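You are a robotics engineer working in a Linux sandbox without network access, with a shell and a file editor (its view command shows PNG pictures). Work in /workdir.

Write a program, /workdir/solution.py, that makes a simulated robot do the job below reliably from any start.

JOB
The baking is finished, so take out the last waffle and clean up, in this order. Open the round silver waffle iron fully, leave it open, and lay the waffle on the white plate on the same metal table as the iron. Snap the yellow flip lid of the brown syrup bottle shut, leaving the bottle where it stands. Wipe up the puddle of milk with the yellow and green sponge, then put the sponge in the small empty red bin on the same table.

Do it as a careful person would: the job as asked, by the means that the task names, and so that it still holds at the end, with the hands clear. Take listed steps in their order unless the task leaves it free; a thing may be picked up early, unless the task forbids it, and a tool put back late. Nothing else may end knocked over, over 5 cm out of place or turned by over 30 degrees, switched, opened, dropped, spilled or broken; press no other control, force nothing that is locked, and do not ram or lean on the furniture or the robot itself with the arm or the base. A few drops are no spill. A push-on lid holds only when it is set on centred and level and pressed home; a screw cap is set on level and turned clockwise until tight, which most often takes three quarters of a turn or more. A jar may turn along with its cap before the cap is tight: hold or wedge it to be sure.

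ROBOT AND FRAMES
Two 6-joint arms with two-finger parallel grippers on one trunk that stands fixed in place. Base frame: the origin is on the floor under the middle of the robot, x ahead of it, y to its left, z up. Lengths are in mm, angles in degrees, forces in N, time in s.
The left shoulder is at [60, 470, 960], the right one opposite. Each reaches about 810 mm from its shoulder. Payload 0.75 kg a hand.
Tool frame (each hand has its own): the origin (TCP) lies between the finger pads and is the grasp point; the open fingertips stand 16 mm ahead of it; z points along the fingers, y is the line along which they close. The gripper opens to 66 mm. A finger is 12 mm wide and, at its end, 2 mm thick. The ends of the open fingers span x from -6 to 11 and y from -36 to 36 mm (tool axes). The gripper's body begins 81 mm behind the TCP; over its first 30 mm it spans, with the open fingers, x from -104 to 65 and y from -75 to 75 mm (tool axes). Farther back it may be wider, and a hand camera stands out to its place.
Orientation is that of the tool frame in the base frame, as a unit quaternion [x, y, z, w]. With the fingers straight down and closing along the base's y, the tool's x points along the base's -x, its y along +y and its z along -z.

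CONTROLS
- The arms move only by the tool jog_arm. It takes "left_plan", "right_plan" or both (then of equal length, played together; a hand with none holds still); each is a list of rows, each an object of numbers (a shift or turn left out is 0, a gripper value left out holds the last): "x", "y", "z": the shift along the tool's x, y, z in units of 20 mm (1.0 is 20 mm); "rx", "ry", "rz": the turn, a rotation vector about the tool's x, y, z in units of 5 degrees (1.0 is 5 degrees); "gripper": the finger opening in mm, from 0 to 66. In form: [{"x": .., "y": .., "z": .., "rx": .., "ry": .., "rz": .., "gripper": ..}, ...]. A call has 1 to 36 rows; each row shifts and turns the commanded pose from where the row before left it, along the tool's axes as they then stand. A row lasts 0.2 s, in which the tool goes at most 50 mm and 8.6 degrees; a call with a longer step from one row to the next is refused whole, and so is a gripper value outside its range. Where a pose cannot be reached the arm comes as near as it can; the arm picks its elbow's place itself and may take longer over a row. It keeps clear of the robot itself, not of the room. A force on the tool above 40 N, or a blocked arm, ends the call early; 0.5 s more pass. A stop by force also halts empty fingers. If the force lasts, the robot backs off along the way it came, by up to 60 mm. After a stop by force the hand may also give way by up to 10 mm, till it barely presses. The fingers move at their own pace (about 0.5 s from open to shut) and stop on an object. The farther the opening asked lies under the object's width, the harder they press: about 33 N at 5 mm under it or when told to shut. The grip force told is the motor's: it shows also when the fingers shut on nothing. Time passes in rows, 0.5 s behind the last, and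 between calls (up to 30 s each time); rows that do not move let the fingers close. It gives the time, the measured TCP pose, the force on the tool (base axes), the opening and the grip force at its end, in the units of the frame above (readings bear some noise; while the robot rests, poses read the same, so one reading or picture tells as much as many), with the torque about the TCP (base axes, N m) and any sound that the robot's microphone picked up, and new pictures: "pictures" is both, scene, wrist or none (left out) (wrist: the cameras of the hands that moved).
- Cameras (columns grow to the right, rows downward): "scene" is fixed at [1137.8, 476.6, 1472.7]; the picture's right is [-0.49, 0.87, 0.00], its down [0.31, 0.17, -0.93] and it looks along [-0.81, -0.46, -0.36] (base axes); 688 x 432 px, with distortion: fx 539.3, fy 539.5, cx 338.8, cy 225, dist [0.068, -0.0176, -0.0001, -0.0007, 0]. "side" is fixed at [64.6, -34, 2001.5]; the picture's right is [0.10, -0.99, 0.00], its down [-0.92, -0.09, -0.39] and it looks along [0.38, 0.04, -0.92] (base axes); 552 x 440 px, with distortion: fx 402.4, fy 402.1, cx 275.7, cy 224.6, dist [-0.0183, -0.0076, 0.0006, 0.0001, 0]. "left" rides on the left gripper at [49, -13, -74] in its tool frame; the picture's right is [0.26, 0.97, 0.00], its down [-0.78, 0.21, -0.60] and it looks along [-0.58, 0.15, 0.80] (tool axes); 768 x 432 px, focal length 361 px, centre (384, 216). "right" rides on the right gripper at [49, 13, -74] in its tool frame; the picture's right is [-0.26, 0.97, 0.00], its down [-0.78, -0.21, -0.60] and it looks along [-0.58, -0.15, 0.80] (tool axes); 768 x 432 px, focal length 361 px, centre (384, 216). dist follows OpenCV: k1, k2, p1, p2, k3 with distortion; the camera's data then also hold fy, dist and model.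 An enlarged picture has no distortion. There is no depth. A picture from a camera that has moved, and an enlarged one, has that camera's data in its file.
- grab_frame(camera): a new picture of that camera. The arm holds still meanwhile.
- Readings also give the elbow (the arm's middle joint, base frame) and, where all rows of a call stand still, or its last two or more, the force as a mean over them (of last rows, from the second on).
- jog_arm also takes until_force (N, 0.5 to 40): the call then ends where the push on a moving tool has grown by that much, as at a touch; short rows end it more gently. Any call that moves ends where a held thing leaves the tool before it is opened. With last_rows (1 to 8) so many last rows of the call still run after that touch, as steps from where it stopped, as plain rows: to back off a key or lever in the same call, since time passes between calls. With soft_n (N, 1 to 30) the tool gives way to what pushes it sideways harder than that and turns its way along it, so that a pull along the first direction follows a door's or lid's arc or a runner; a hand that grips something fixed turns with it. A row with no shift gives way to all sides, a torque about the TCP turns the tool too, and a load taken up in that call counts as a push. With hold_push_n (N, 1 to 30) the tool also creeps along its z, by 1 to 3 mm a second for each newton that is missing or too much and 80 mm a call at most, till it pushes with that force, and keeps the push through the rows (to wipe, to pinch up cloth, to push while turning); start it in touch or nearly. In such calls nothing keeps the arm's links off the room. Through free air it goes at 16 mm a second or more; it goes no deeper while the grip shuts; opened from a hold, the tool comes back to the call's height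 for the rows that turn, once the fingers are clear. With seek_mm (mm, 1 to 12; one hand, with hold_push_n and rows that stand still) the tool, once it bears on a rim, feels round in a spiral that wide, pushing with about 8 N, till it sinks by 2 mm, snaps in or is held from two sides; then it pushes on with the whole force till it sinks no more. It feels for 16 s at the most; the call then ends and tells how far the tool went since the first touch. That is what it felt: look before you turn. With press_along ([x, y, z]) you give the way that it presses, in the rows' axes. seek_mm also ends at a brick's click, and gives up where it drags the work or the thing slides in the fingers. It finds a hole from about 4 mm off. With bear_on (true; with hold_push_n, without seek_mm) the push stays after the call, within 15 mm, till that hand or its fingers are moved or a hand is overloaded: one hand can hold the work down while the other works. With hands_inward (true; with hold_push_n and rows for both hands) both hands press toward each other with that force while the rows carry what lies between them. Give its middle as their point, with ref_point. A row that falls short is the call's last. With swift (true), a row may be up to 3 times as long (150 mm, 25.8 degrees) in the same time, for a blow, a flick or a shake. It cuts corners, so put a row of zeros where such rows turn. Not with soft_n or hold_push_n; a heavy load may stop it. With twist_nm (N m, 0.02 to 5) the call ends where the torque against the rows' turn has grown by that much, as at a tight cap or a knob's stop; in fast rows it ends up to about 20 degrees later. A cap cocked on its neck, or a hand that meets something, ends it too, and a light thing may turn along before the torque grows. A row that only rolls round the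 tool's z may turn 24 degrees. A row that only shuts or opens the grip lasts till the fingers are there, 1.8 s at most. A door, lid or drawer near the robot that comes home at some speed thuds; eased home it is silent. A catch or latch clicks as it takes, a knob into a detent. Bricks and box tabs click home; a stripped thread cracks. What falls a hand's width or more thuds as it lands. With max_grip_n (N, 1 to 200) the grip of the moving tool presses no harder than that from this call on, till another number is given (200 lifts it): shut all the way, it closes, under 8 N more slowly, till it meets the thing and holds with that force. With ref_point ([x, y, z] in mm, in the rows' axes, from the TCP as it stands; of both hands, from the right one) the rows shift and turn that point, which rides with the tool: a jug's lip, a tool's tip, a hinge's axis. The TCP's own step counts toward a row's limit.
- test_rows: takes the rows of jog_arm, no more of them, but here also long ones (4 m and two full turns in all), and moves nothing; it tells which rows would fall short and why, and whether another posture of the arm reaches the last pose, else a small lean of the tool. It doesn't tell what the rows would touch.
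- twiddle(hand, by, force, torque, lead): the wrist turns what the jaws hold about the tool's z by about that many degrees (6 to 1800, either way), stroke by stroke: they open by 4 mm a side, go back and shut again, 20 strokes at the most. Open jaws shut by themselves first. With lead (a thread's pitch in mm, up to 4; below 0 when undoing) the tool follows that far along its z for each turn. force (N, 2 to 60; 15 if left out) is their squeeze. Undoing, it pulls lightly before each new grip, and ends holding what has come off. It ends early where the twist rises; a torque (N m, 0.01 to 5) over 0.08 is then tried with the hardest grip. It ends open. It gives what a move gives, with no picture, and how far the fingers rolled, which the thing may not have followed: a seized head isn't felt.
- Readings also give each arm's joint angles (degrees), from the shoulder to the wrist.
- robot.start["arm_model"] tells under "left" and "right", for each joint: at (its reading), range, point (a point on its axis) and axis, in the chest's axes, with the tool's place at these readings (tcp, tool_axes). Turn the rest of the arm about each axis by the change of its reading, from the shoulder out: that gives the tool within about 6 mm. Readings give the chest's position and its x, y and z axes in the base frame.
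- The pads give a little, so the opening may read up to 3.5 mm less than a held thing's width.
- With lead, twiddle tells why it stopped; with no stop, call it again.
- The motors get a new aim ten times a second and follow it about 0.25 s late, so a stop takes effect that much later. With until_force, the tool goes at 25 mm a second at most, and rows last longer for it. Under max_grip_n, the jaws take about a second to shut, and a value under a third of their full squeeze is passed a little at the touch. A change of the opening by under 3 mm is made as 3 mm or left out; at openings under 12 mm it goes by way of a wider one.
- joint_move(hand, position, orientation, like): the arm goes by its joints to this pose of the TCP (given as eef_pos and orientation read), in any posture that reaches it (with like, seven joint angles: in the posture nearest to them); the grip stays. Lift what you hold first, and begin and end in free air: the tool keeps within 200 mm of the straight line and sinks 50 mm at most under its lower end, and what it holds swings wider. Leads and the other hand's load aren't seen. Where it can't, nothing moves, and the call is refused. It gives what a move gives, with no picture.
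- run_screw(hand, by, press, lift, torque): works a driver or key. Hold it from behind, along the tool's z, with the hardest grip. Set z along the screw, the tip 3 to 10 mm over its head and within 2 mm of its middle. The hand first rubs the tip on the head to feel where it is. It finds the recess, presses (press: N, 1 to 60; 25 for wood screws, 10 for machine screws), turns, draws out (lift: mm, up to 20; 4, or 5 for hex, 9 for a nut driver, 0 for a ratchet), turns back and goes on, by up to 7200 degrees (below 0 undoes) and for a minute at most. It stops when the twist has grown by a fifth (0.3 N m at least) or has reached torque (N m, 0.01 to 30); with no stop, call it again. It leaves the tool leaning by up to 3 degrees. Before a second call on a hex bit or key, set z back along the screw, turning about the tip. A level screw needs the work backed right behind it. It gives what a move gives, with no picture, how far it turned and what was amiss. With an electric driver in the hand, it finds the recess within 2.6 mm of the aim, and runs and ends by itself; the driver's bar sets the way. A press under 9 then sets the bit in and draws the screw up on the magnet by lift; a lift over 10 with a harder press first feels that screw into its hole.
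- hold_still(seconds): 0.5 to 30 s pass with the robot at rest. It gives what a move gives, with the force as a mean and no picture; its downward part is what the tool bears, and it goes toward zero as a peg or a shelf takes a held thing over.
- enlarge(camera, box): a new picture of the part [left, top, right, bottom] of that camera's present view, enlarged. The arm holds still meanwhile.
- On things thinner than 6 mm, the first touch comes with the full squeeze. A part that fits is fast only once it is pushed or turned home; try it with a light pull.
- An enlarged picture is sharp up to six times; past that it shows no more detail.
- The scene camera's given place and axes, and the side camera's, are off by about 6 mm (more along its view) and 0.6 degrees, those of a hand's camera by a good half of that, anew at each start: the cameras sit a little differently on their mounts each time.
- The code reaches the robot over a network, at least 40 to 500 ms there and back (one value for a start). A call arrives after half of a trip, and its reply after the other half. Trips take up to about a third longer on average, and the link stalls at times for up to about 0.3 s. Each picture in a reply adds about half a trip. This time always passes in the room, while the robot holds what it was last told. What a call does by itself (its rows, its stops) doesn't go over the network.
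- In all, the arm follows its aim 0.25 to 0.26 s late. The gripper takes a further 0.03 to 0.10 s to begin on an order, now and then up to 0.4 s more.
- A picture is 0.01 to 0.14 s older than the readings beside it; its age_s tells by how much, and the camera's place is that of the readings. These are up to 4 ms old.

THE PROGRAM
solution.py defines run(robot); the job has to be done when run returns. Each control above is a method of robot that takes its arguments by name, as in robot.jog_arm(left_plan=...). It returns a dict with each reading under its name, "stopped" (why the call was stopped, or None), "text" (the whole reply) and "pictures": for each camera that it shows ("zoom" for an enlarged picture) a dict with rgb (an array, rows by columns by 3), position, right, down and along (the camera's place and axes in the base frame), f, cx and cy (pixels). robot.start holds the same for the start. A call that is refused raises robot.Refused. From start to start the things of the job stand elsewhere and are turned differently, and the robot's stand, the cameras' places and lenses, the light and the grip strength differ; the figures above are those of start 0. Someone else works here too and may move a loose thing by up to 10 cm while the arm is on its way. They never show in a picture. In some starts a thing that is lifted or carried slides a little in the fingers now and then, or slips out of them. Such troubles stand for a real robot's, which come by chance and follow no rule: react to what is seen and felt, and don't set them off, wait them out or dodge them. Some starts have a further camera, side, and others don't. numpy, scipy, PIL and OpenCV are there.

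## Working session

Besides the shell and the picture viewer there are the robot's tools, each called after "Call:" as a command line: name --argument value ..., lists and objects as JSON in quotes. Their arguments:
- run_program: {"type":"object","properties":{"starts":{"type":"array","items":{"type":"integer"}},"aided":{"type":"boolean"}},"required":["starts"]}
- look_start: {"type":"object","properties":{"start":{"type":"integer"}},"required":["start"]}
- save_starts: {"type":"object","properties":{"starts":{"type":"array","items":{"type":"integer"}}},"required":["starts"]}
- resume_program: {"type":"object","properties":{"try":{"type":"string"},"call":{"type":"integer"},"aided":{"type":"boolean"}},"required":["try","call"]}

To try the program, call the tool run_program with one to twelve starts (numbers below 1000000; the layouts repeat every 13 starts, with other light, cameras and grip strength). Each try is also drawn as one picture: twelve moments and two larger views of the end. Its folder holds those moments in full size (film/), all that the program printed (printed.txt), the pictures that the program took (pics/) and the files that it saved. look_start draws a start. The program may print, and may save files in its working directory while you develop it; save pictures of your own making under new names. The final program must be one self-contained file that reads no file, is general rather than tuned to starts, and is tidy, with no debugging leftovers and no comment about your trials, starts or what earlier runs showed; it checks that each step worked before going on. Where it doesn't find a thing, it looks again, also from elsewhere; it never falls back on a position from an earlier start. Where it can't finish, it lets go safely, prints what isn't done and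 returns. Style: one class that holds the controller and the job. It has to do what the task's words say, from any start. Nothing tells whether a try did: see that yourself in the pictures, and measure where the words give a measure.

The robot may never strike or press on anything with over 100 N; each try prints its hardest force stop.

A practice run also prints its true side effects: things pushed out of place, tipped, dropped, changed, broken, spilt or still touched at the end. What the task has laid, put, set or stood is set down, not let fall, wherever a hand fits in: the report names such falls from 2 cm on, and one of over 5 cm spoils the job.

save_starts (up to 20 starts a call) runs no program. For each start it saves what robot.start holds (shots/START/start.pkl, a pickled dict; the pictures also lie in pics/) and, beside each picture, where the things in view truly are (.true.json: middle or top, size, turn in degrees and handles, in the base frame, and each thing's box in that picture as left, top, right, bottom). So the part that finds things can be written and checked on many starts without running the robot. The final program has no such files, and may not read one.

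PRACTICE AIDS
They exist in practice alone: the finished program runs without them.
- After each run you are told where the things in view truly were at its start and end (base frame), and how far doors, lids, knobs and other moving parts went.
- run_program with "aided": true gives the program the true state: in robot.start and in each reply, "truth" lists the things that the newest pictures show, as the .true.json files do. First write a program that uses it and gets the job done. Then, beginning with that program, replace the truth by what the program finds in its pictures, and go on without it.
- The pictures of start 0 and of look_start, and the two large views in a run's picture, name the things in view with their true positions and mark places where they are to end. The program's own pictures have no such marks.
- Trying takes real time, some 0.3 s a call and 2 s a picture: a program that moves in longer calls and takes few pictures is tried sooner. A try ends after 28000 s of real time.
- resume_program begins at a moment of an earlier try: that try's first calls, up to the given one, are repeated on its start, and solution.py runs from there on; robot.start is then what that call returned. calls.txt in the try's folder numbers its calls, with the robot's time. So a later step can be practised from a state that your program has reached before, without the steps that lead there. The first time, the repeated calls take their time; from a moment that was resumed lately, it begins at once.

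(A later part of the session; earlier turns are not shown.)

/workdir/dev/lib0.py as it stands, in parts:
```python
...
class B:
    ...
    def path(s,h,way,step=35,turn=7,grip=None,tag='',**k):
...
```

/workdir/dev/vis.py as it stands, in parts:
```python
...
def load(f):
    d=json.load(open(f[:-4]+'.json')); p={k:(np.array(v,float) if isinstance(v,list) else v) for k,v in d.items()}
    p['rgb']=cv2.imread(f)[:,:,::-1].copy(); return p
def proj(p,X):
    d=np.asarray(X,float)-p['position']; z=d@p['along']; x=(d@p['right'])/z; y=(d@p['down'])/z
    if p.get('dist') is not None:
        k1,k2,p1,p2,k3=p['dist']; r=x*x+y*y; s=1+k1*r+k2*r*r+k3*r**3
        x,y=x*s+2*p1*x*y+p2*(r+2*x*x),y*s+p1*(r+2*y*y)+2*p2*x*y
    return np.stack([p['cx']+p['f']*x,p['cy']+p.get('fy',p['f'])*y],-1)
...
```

```bash
cd /workdir && cat dev/kin.py dev/vis.py dev/m.py dev/e4.py; nproc; free -g
```

```text
import numpy as np,pickle
from scipy.spatial.transform import Rotation as Rot
from scipy.optimize import least_squares
from lib0 import tool
AM=pickle.load(open('/workdir/shots/0/start.pkl','rb'))['arm_model']
def fk(h,q,all=False):
    m=AM[h]; R=np.eye(3); t=np.zeros(3); pts=[];axs=[]
    for i in range(7):
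        a=np.array(m['axis'][i]); p=np.array(m['point'][i])
        pts.append(R@p+t+[0,0,960]); axs.append(R@a)
        Ri=Rot.from_rotvec(a*np.radians(q[i]-m['at'][i])).as_matrix()
        t=R@(p-Ri@p)+t; R=R@Ri
    P=R@np.array(m['tcp'])+t+[0,0,960]; RR=R@np.array(m['tool_axes']).T
    return (P,RR,pts,axs) if all else (P,RR)
def ik(h,p,R,q0=None):
    m=AM[h]; idx=[0,1,3,4,5,6]; rg=np.array(m['range'])[idx]
    q0=np.array(m['at'] if q0 is None else q0)[idx]
    def f(x):
        q=np.zeros(7);q[idx]=x;P,RR=fk(h,q)
        return np.r_[P-p,200*Rot.from_matrix(RR@R.T).as_rotvec()]
    r=least_squares(f,np.clip(q0,rg[:,0]+.1,rg[:,1]-.1),bounds=(rg[:,0],rg[:,1]));q=np.zeros(7);q[idx]=r.x
    return q,np.linalg.norm(r.fun)
import json,cv2,numpy as np
def load(f):
    d=json.load(open(f[:-4]+'.json')); p={k:(np.array(v,float) if isinstance(v,list) else v) for k,v in d.items()}
    p['rgb']=cv2.imread(f)[:,:,::-1].copy(); return p
def proj(p,X):
    d=np.asarray(X,float)-p['position']; z=d@p['along']; x=(d@p['right'])/z; y=(d@p['down'])/z
    if p.get('dist') is not None:
        k1,k2,p1,p2,k3=p['dist']; r=x*x+y*y; s=1+k1*r+k2*r*r+k3*r**3
        x,y=x*s+2*p1*x*y+p2*(r+2*x*x),y*s+p1*(r+2*y*y)+2*p2*x*y
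    return np.stack([p['cx']+p['f']*x,p['cy']+p.get('fy',p['f'])*y],-1)
def ortho(p,z,x0,x1,y0,y1,s=3,grid=10):
    X,Y=np.meshgrid(np.arange(x0,x1,1/s),np.arange(y1,y0,-1/s))
    uv=proj(p,np.stack([X,Y,X*0+z],-1)).astype(np.float32)
    im=cv2.remap(p['rgb'][:,:,::-1].copy(),uv[...,0],uv[...,1],cv2.INTER_CUBIC)
    if grid:
        for x in range(int(np.ceil(x0/grid))*grid,int(x1),grid):
            for y in range(int(np.ceil(y0/grid))*grid,int(y1),grid): cv2.circle(im,(int((x-x0)*s),int((y1-y)*s)),1,(255,0,255) if x%50 or y%50 else (0,255,255),-1)
            if x%50==0: cv2.putText(im,str(x),(int((x-x0)*s)-12,12),0,.4,(0,255,255))
        for y in range(int(np.ceil(y0/50))*50,int(y1),50): cv2.putText(im,str(y),(0,int((y1-y)*s)+4),0,.4,(0,255,255))
    return im
import sys,cv2,numpy as np,os
# m.py out cols width files...
out,cols,W=sys.argv[1],int(sys.argv[2]),int(sys.argv[3])
if os.path.exists(out): os.remove(out)
ims=[]
for f in sys.argv[4:]:
    im=cv2.imread(f); s=W/im.shape[1]; im=cv2.resize(im,(W,int(im.shape[0]*s)),interpolation=cv2.INTER_AREA if s<1 else cv2.INTER_CUBIC)
    cv2.putText(im,'/'.join(f.replace('/pics','').replace('runs/','').split('/')[-2:])[:-4],(3,14),0,0.45,(0,255,255),1); ims.append(im)
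rows=[]
for i in range(0,len(ims),cols):
    r=ims[i:i+cols]; H=max(x.shape[0] for x in r); c=np.zeros((H,W*cols,3),np.uint8)
    for j,x in enumerate(r): c[:x.shape[0],j*W:(j+1)*W]=x
    rows.append(c)
cv2.imwrite(out,np.vstack(rows))
def run(robot):
    b=B(robot); log=[]
    b.say=lambda *a,**k:None
    def go(h,p,R,pic=False,**k):
        o=b.go(h,p,R,**k,**({'pictures':'wrist'} if pic else {}))
        log.append(dict(h=h,cmd=b.cmd[h],o={k:v for k,v in o.items() if k!='text'}))
    h='right'; T=np.array([2.5,0,16])
    go(h,[280,-340,1150],tool(15,90),1)
    go(h,[280,-220,1150],tool(15,90),1)
    go(h,[280,-100,1150],tool(15,90),1)
    I=np.array(b.T('waffle iron lid')['pivot']); Bo=np.array(b.T('maple flavour bottle')['centre']); S=b.T('sponge'); Bi=np.array(b.T('small bin')['centre'])
    go(h,[310,I[1]+10,1030],tool(5,40,-90),1)
    go(h,[300,I[1]+10,1010],tool(5,12,-90),1)
    go(h,[325,I[1]+20,980],tool(5,12,-90),1)
    go(h,[250,I[1],1130],tool(25,60,-60))
    go(h,[300,Bo[1]+20,1130],tool(0,90),1)
    go(h,[335,Bo[1]+10,1090],tool(0,90),1)
    C=np.array(S['corners']); e=max([C[1]-C[0],C[2]-C[1]],key=lambda v:np.hypot(*v[:2])); az=(np.degrees(np.arctan2(e[1],e[0]))+70)%180-70
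    c=np.array(S['centre'])
    go(h,[330,c[1],1120],tool(az,90))
    go(h,np.r_[(c-60*tool(az,0)[:,2])[:2],980],tool(az,80),1)
    go(h,np.r_[(c-20*tool(az,0)[:,2])[:2],930],tool(az,80),1)
    go(h,[330,c[1],1100],tool(15,90))
    go(h,[330,Bo[1]-110,1020],tool(15,90),1)
    go(h,[Bi[0]-60,Bi[1],1020],tool(15,90),1)
    for d in ([0,0,20],[0,0,5],[0,0,5],[0,0,0],[0,0,-5],[0,0,-5],[0,0,-5],[0,0,-5],[0,0,-5],[0,0,-5],[0,0,0],[5,0,0],[5,0,0],[5,0,0],[-5,0,0],[-5,0,0],[-5,0,0],[0,5,0],[0,5,0],[0,5,0],[0,-5,0],[0,-5,0],[0,-5,0]):
        go(h,b.cmd[h][0]+d,None)
    h='left'
    go(h,[280,280,1150],tool(-15,90),1)
    go(h,[280,100,1150],tool(-15,90),1)
    pickle.dump(dict(start=robot.start,log=log),open('log.pkl','wb'))
2
               total        used        free      shared  buff/cache   available
Mem:               3           0           3           0           0           3
Swap:              0           0           0
```

```bash
cd /workdir && ls runs/015_start2 runs/015_start2/pics && python3 dev/m.py view/a.png 3 640 $(ls runs/015_start2/pics/*.png | head -18)
```

```text
runs/015_start2:
calls.txt
film
film.png
log.pkl
pics
printed.txt
solution.py

runs/015_start2/pics:
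000_left.json
000_left.png
000_right.json
000_right.png
000_scene.json
000_scene.png
000_side.json
000_side.png
001_right.json
001_right.png
002_right.json
002_right.png
003_right.json
003_right.png
004_right.json
004_right.png
006_right.json
006_right.png
007_right.json
007_right.png
010_right.json
010_right.png
011_right.json
011_right.png
014_right.json
014_right.png
015_right.json
015_right.png
017_right.json
017_right.png
019_right.json
019_right.png
047_left.json
047_left.png
048_left.json
048_left.png
```

View /workdir/view/a.png

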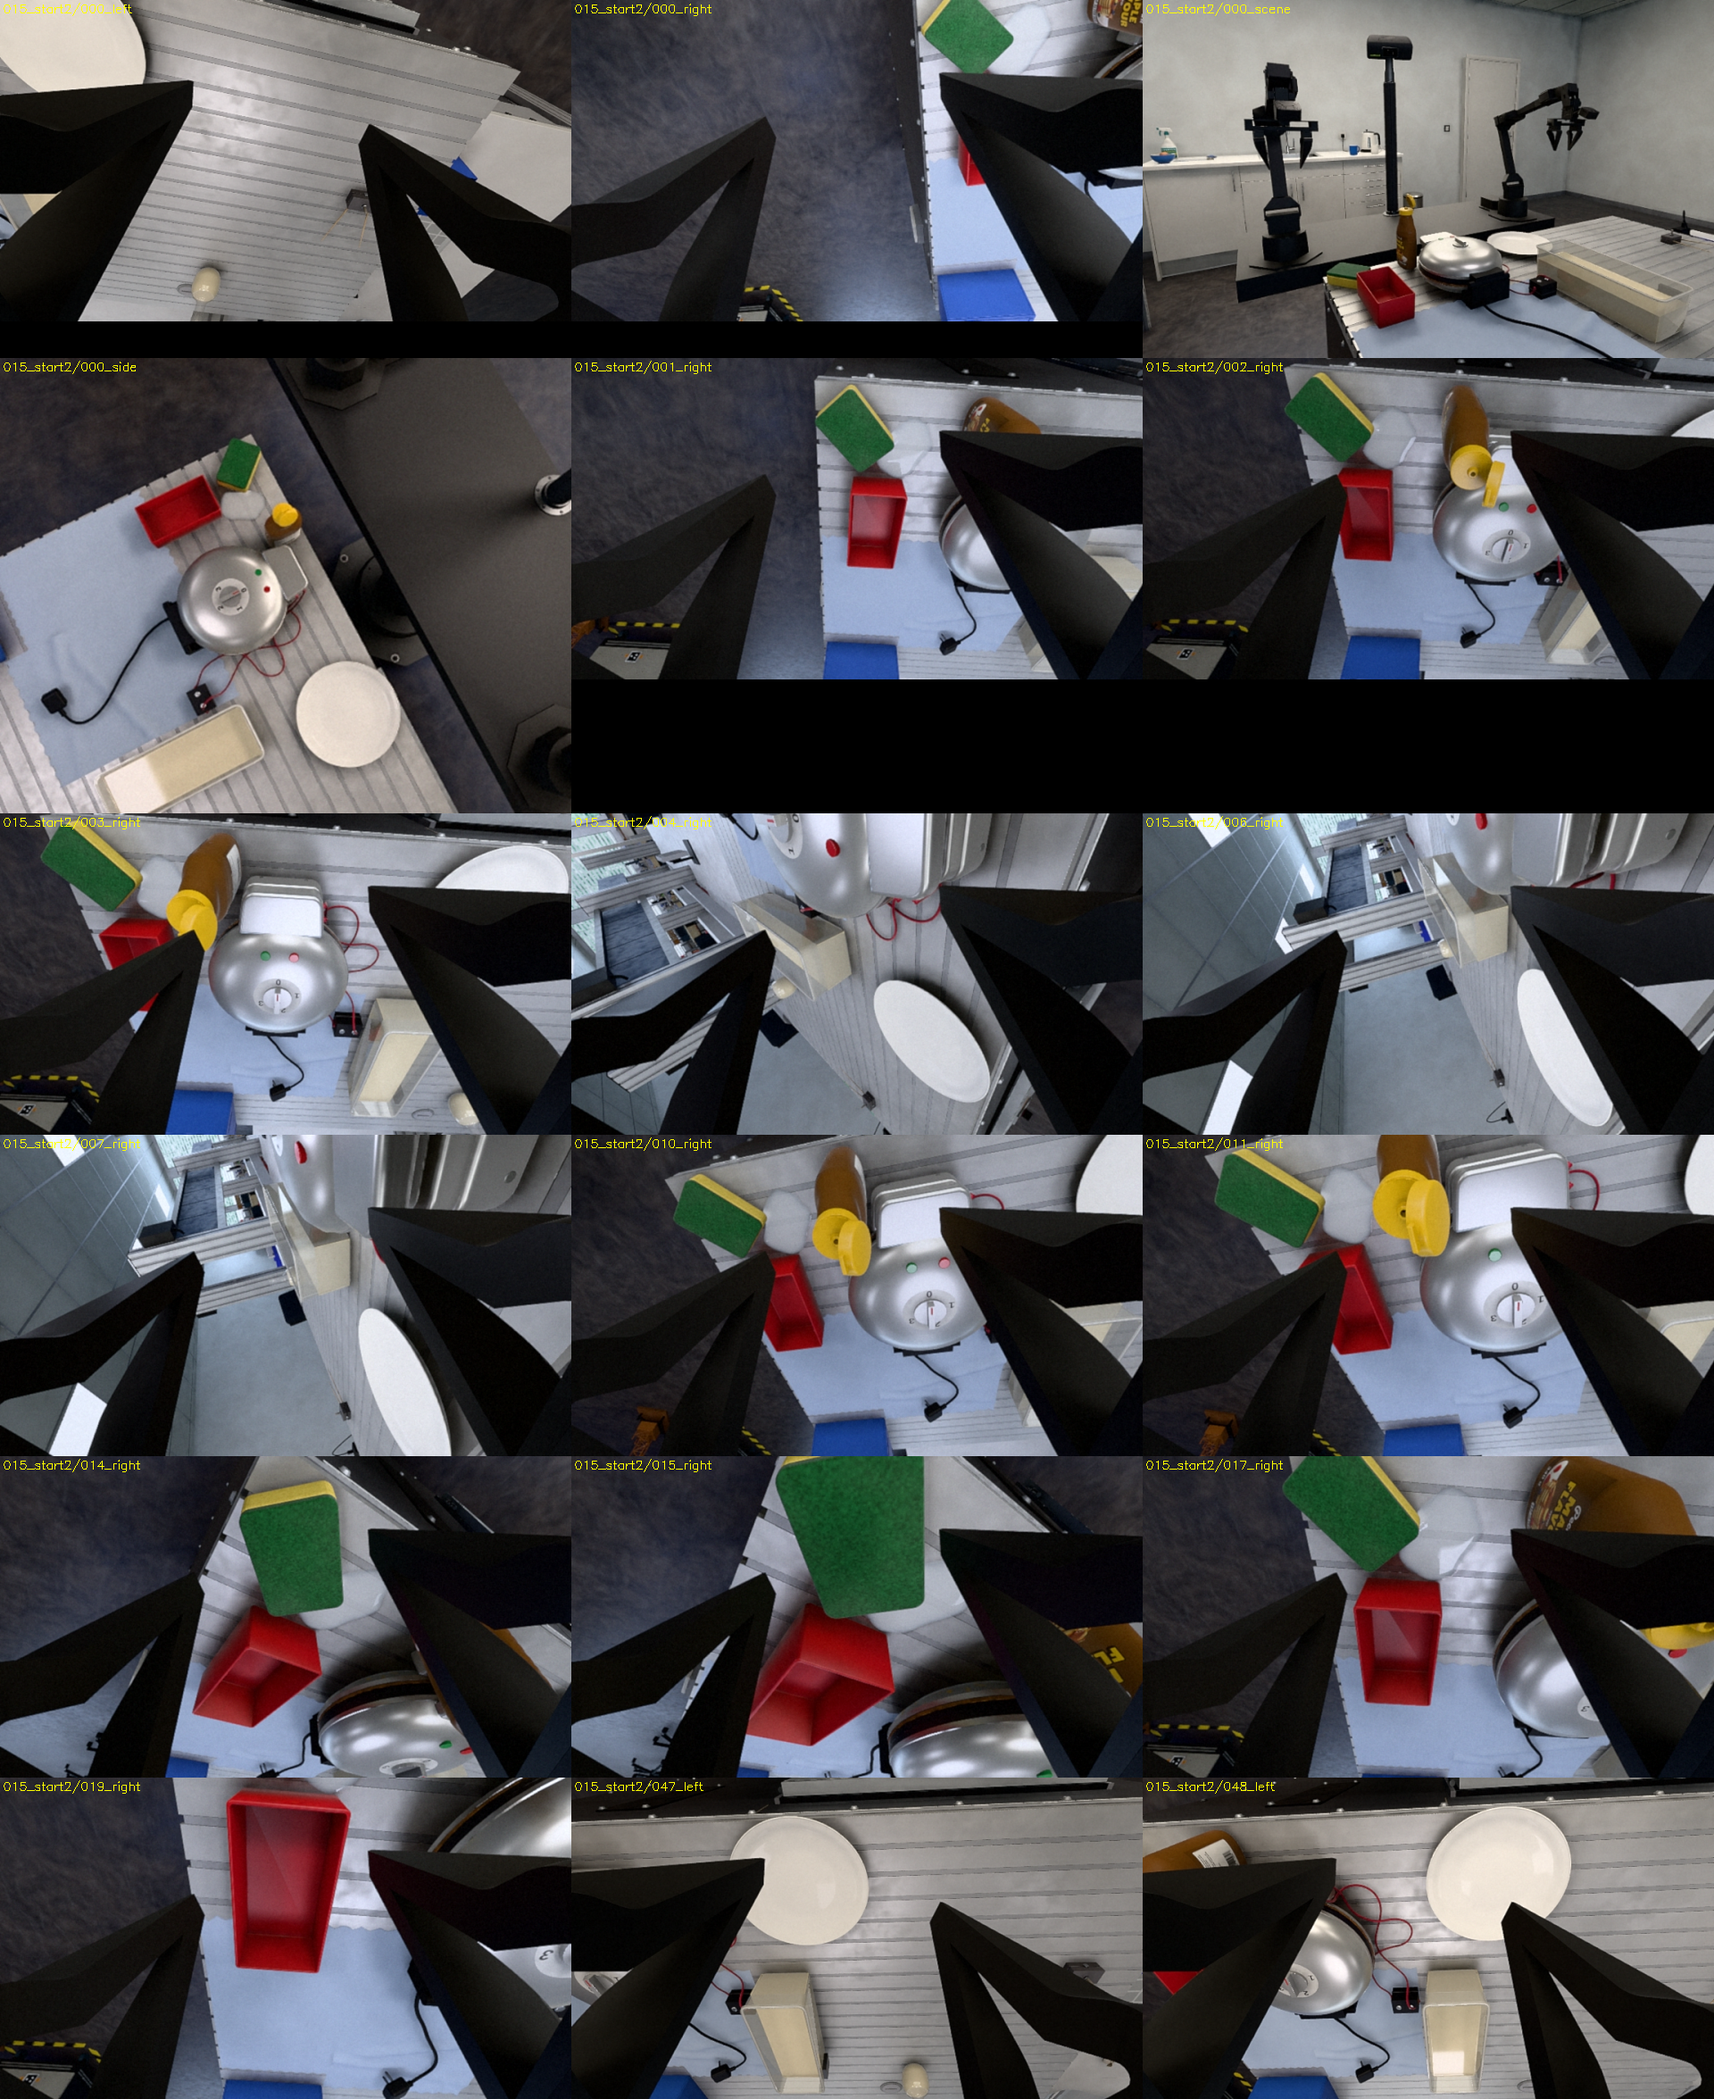

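```bash
cd /workdir && cat > /tmp/t.py <<'E'
import pickle,numpy as np
d=pickle.load(open('runs/015_start2/log.pkl','rb'))
for t in d['log'][2]['o']['truth']: print(t)
print({k:(v if k!='rgb' else v.shape) for k,v in d['log'][2]['o']['pictures']['right'].items()})
print([k for k in d['start']])
print(d['start']['arm_model']['right'])
E
python3 /tmp/t.py
```

```text
{'name': 'waffle iron lid', 'centre': [480.0, -100.0, 925.0], 'handles': [[358.0, -100.0, 925.0]], 'moves': 'turns', 'axis': [0.0, 1.0, 0.0], 'pivot': [606.0, -100.0, 906.0], 'now': -0.0, 'shut_open': [0.0, 100.0]}
{'name': 'side plate', 'centre': [392.0, 193.0, 860.0], 'size': [200.0, 197.0, 20.0], 'yaw': 168.0, 'tilt': 0, 'foot_top_z': [850.0, 870.0]}
{'name': 'maple flavour bottle flip lid', 'centre': [340.0, -164.0, 1037.0], 'handles': [[340.0, -174.0, 1055.0]], 'moves': 'turns', 'axis': [-1.0, 0.0, 0.0], 'pivot': [340.0, -161.0, 1017.0], 'now': 70.0, 'shut_open': [0.0, 150.0]}
{'name': 'sponge', 'centre': [355.0, -348.0, 866.0], 'corners': [[408.0, -340.0, 853.0], [368.0, -296.0, 853.0], [302.0, -356.0, 867.0], [342.0, -400.0, 853.0]], 'top_z': 882.0}
{'name': 'red bin', 'top': [505.0, -310.0, 854.0], 'size': [74.0, 142.0], 'yaw': -90.0}
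{'name': 'maple flavour bottle', 'centre': [340.0, -180.0, 933.0], 'size': [72.0, 46.0, 166.0], 'yaw': 0.0, 'tilt': 0, 'foot_top_z': [850.0, 1016.0]}
{'name': 'browning dial', 'centre': [490.0, -100.0, 954.0], 'handles': [[490.0, -100.0, 958.0]], 'moves': 'turns', 'axis': [0.0, 0.0, -1.0], 'pivot': [490.0, -100.0, 950.0], 'now': 0.0, 'shut_open': [0.0, 240.0]}
{'name': 'waffle iron', 'centre': [484.0, -100.0, 876.0], 'size': [208.0, 262.0, 52.0], 'yaw': -90.0, 'tilt': 0, 'foot_top_z': [850.0, 903.0]}
{'name': 'front pull cord', 'centre': [485.0, -1.0, 860.0], 'corners': [[630.0, 13.0, 870.0], [630.0, 13.0, 870.0], [362.0, -49.0, 925.0], [362.0, -49.0, 925.0]], 'top_z': 925.0}
{'name': 'rear pull cord', 'centre': [491.0, 9.0, 865.0], 'corners': [[633.0, 56.0, 886.0], [630.0, 68.0, 870.0], [396.0, 2.0, 852.0], [379.0, -46.0, 925.0]], 'top_z': 925.0}
{'name': 'small bin', 'centre': [505.0, -310.0, 878.0], 'size': [82.0, 150.0, 56.0], 'yaw': -90.0, 'tilt': 0, 'foot_top_z': [850.0, 907.0]}
{'position': array([ 231.1, -101.9, 1224.1]), 'right': array([-0.0027,  0.9999, -0.0108]), 'down': array([0.8001, 0.0087, 0.5998]), 'along': array([ 0.5998, -0.007 , -0.8001]), 'f': 361.0, 'cx': 384.0, 'cy': 216.0, 'age_s': 0.029, 'rgb': (432, 768, 3)}
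['stopped', 'text', 'time', 'left_eef_pos', 'left_orientation', 'left_ft_force', 'left_wrist_torque', 'left_opening', 'left_gripper_force', 'left_joint angles', 'left_elbow', 'right_eef_pos', 'right_orientation', 'right_ft_force', 'right_wrist_torque', 'right_opening', 'right_gripper_force', 'right_joint angles', 'right_elbow', 'chest position', 'chest axes', 'truth', 'pictures', 'arm_model']
{'at': [0.02, -19.27, 0.0, 90.8, 0.03, 108.94, 0.11], 'range': [[-175.0, 175.0], [-104.0, 70.0], [0.0, 0.0], [2.0, 178.0], [-175.0, 175.0], [-105.0, 126.0], [-175.0, 175.0]], 'point': [[60.0, -470.0, -48.1], [60.0, -470.0, 0.0], [60.0, -470.0, 0.0], [17.2, -470.0, 302.8], [206.9, -470.0, 366.2], [301.8, -469.9, 397.9], [300.9, -469.9, 293.1]], 'axis': [[0.0, 0.0, 1.0], [-0.0003, 1.0, 0.0], [0.0, 0.0, 0.0], [-0.0003, 1.0, 0.0], [0.9485, 0.0003, 0.3167], [-0.0005, 1.0, 0.0005], [-0.0084, 0.0005, -1.0]], 'slides': [False, False, False, False, False, False, False], 'tcp': [300.2, -469.8, 198.1], 'tool_axes': [[-1.0, 0.0023, 0.0076], [0.0023, 1.0, 0.0005], [-0.0076, 0.0005, -1.0]]}
```

```bash
cd /workdir && cat > dev/ov.py <<'E'
import pickle,numpy as np,cv2,sys
sys.path.insert(0,'dev')
from vis import proj
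def rect(c,sx,sy,yaw,z):
    a=np.radians(yaw); u=np.array([np.cos(a),np.sin(a),0]); v=np.array([-u[1],u[0],0]); c=np.array([c[0],c[1],z])
    return np.array([c+i*u*sx/2+j*v*sy/2 for i,j in((1,1),(1,-1),(-1,-1),(-1,1))])
def circ(c,r,z):
    a=np.linspace(0,6.283,40); return np.stack([c[0]+r*np.cos(a),c[1]+r*np.sin(a),a*0+z],1)
def draw(p,T):
    im=p['rgb'][:,:,::-1].copy()
    def poly(X):
        if ((X-p['position'])@p['along']).min()>10: cv2.polylines(im,[(proj(p,X)*16).astype(np.int32)],True,(255,0,255),1,cv2.LINE_AA,4)
    for t in T.values():
        n=t['name']
        if n=='sponge': X=np.array(t['corners']);X[:,2]=882;poly(X)
        if n=='small bin': poly(rect(t['centre'],82,150,t['yaw'],906))
        if n=='side plate': poly(circ(t['centre'],100,869))
        if n=='maple flavour bottle': poly(circ(t['centre'],19,1016))
        if n=='waffle iron lid':
            y=t['pivot'][1]; poly(circ((424,y+18),6,945));poly(circ((424,y-18),6,945)); poly(rect((374,y),50,90,0,932)); poly(circ((490,y),20,954))
    return im
if __name__=='__main__':
    rows=[]
    for s in (2,4,7,10,16,21):
        d=pickle.load(open(f'runs/015_start{s}/log.pkl','rb'))
        T={t['name']:t for t in d['start']['truth']}
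        P=[list(l['o']['pictures'].values())[0] for l in d['log'] if l['o'].get('pictures')]
        rows.append(np.hstack([draw(P[int(i)],T)[:330,:660] for i in sys.argv[1:]]))
    cv2.imwrite('view/a.png',np.vstack(rows))
E
python3 dev/ov.py 1 6 8
```

```text
(no output)
```

View /workdir/view/a.png

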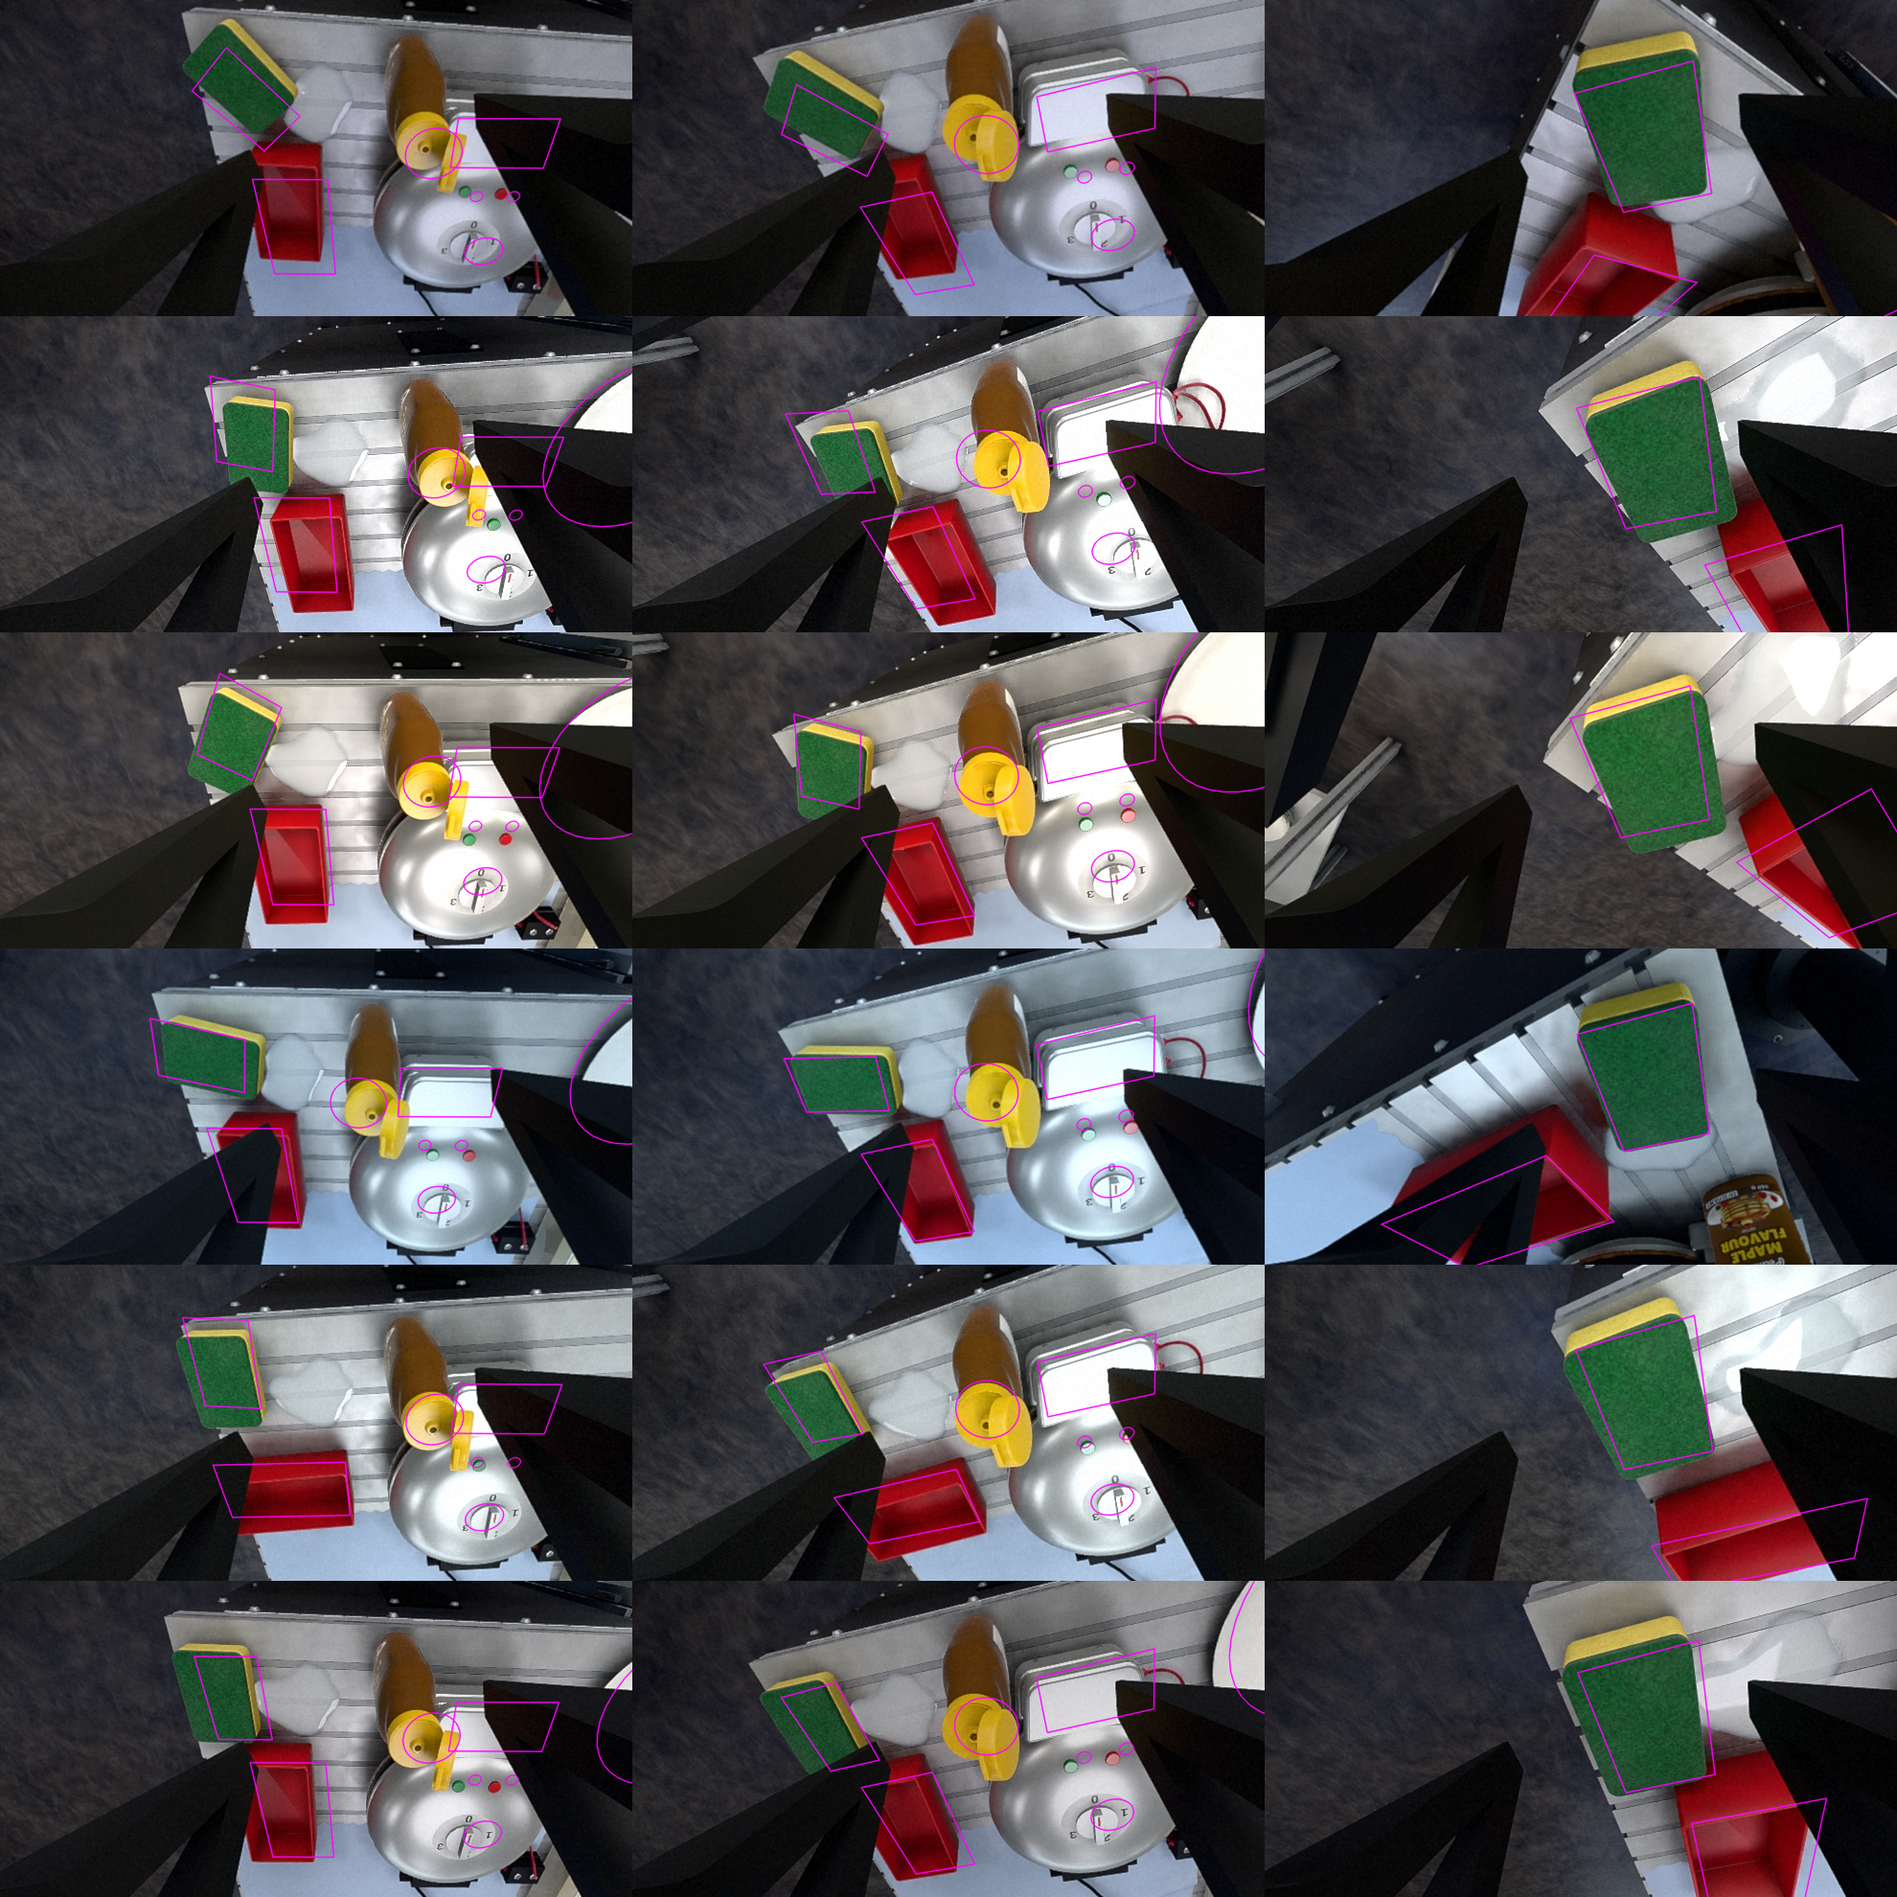

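```bash
cd /workdir && cat > dev/ba.py <<'E'
import pickle,numpy as np,cv2,sys,time
sys.path.insert(0,'dev')
from vis import proj
from ov import draw
from scipy.spatial.transform import Rotation as Rot
from scipy.optimize import least_squares
np.set_printoptions(precision=2,suppress=True,linewidth=200)
sift=cv2.SIFT_create(1500,contrastThreshold=0.02)
def feats(p):
    g=cv2.cvtColor(p['rgb'],cv2.COLOR_RGB2GRAY); g=cv2.GaussianBlur(g,(0,0),.7)
    k,d=sift.detectAndCompute(g,None); return np.array([x.pt for x in k]),d
def rays(p,uv): 
    r=np.c_[(uv[:,0]-p['cx'])/p['f'],(uv[:,1]-p['cy'])/p['f'],np.ones(len(uv))]; return r/np.linalg.norm(r,axis=1)[:,None]
def axes(p): return np.stack([p['right'],p['down'],p['along']],1)
def fix(p,w,t=np.zeros(3)):
    R=axes(p); q=dict(p); q['position']=p['position']+R@t; R=R@Rot.from_rotvec(np.radians(w)).as_matrix()
    q['right'],q['down'],q['along']=R.T; return q
def epi(a,b,ra,rb):
    A=ra@axes(a).T;B=rb@axes(b).T;t=b['position']-a['position'];t/=np.linalg.norm(t)
    na=np.cross(t,A);nb=np.cross(t,B)
    return 361*np.sum(na*B,1)/np.sqrt((na**2).sum(1)+(nb**2).sum(1))
def matches(P):
    F=[feats(p) for p in P]; M=[]
    for i in range(len(P)):
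        for j in range(i):
            m=[a for a,b in cv2.BFMatcher().knnMatch(F[i][1],F[j][1],2) if a.distance<.7*b.distance]
            if not m: continue
            u=F[i][0][[a.queryIdx for a in m]];v=F[j][0][[a.trainIdx for a in m]]
            k=np.linalg.norm(u-v,axis=1)>4; u,v=u[k],v[k]
            ra,rb=rays(P[i],u),rays(P[j],v); k=abs(epi(P[i],P[j],ra,rb))<25
            if k.sum()>8: M.append((i,j,ra[k],rb[k]))
    return M
if __name__=='__main__':
  rows=[]
  for s in (2,4,7,10,16,21):
    d=pickle.load(open(f'runs/015_start{s}/log.pkl','rb'))
    T={t['name']:t for t in d['start']['truth']}
    P=[l['o']['pictures']['right'] for l in d['log'] if l['o'].get('pictures') and l['h']=='right']
    t0=time.time();M=matches(P)
    def res(x):
        Q=[fix(p,x[:3],x[3:6]) for p in P]
        return np.concatenate([epi(Q[i],Q[j],a,b) for i,j,a,b in M]+[x[3:6]/5])
    x=np.zeros(6)
    for fs in (5,2,.7): x=least_squares(res,x,loss='cauchy',f_scale=fs).x
    r=res(x); print(s,x,len(r),np.median(abs(r)),time.time()-t0)
    if s==2: print([(i,j,len(a)) for i,j,a,b in M])
    rows.append(np.hstack([draw(fix(P[int(i)],x[:3],x[3:]),T)[:330,:660] for i in sys.argv[1:]]))
  cv2.imwrite('view/a.png',np.vstack(rows))
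E
python3 dev/ba.py 1 3 8
```

```text
2 [ -1.2    1.41  -2.27   5.    24.41 -33.42] 1283 0.9953972668207297 2.4655163288116455
[(1, 0, 60), (2, 0, 45), (2, 1, 78), (4, 3, 70), (5, 3, 40), (5, 4, 120), (6, 0, 21), (6, 1, 60), (6, 2, 78), (7, 0, 18), (7, 1, 56), (7, 2, 65), (7, 6, 168), (8, 0, 9), (9, 8, 61), (10, 0, 41), (10, 1, 66), (10, 2, 27), (10, 6, 11), (10, 7, 16), (11, 0, 37), (11, 1, 32), (11, 2, 37), (11, 6, 12), (11, 10, 52)]
4 [ 2.14 -3.09  1.35 15.12  9.76  9.97] 1462 1.9429802868951938 3.300795078277588
7 [  4.72   0.68   0.27 -19.17  10.66  31.06] 1357 2.034429036691377 2.939695119857788
10 [  0.65  -0.05  -0.45  -0.1   -6.29 -19.72] 1355 1.1293992516247542 2.691140651702881
16 [  1.42  -0.36   3.03  -4.41 -12.17  24.09] 1431 1.3301760863445027 3.6389060020446777
21 [  2.06   3.95  -1.14 -23.75  26.8  -39.37] 1223 1.8343190208253928 3.1064507961273193
```

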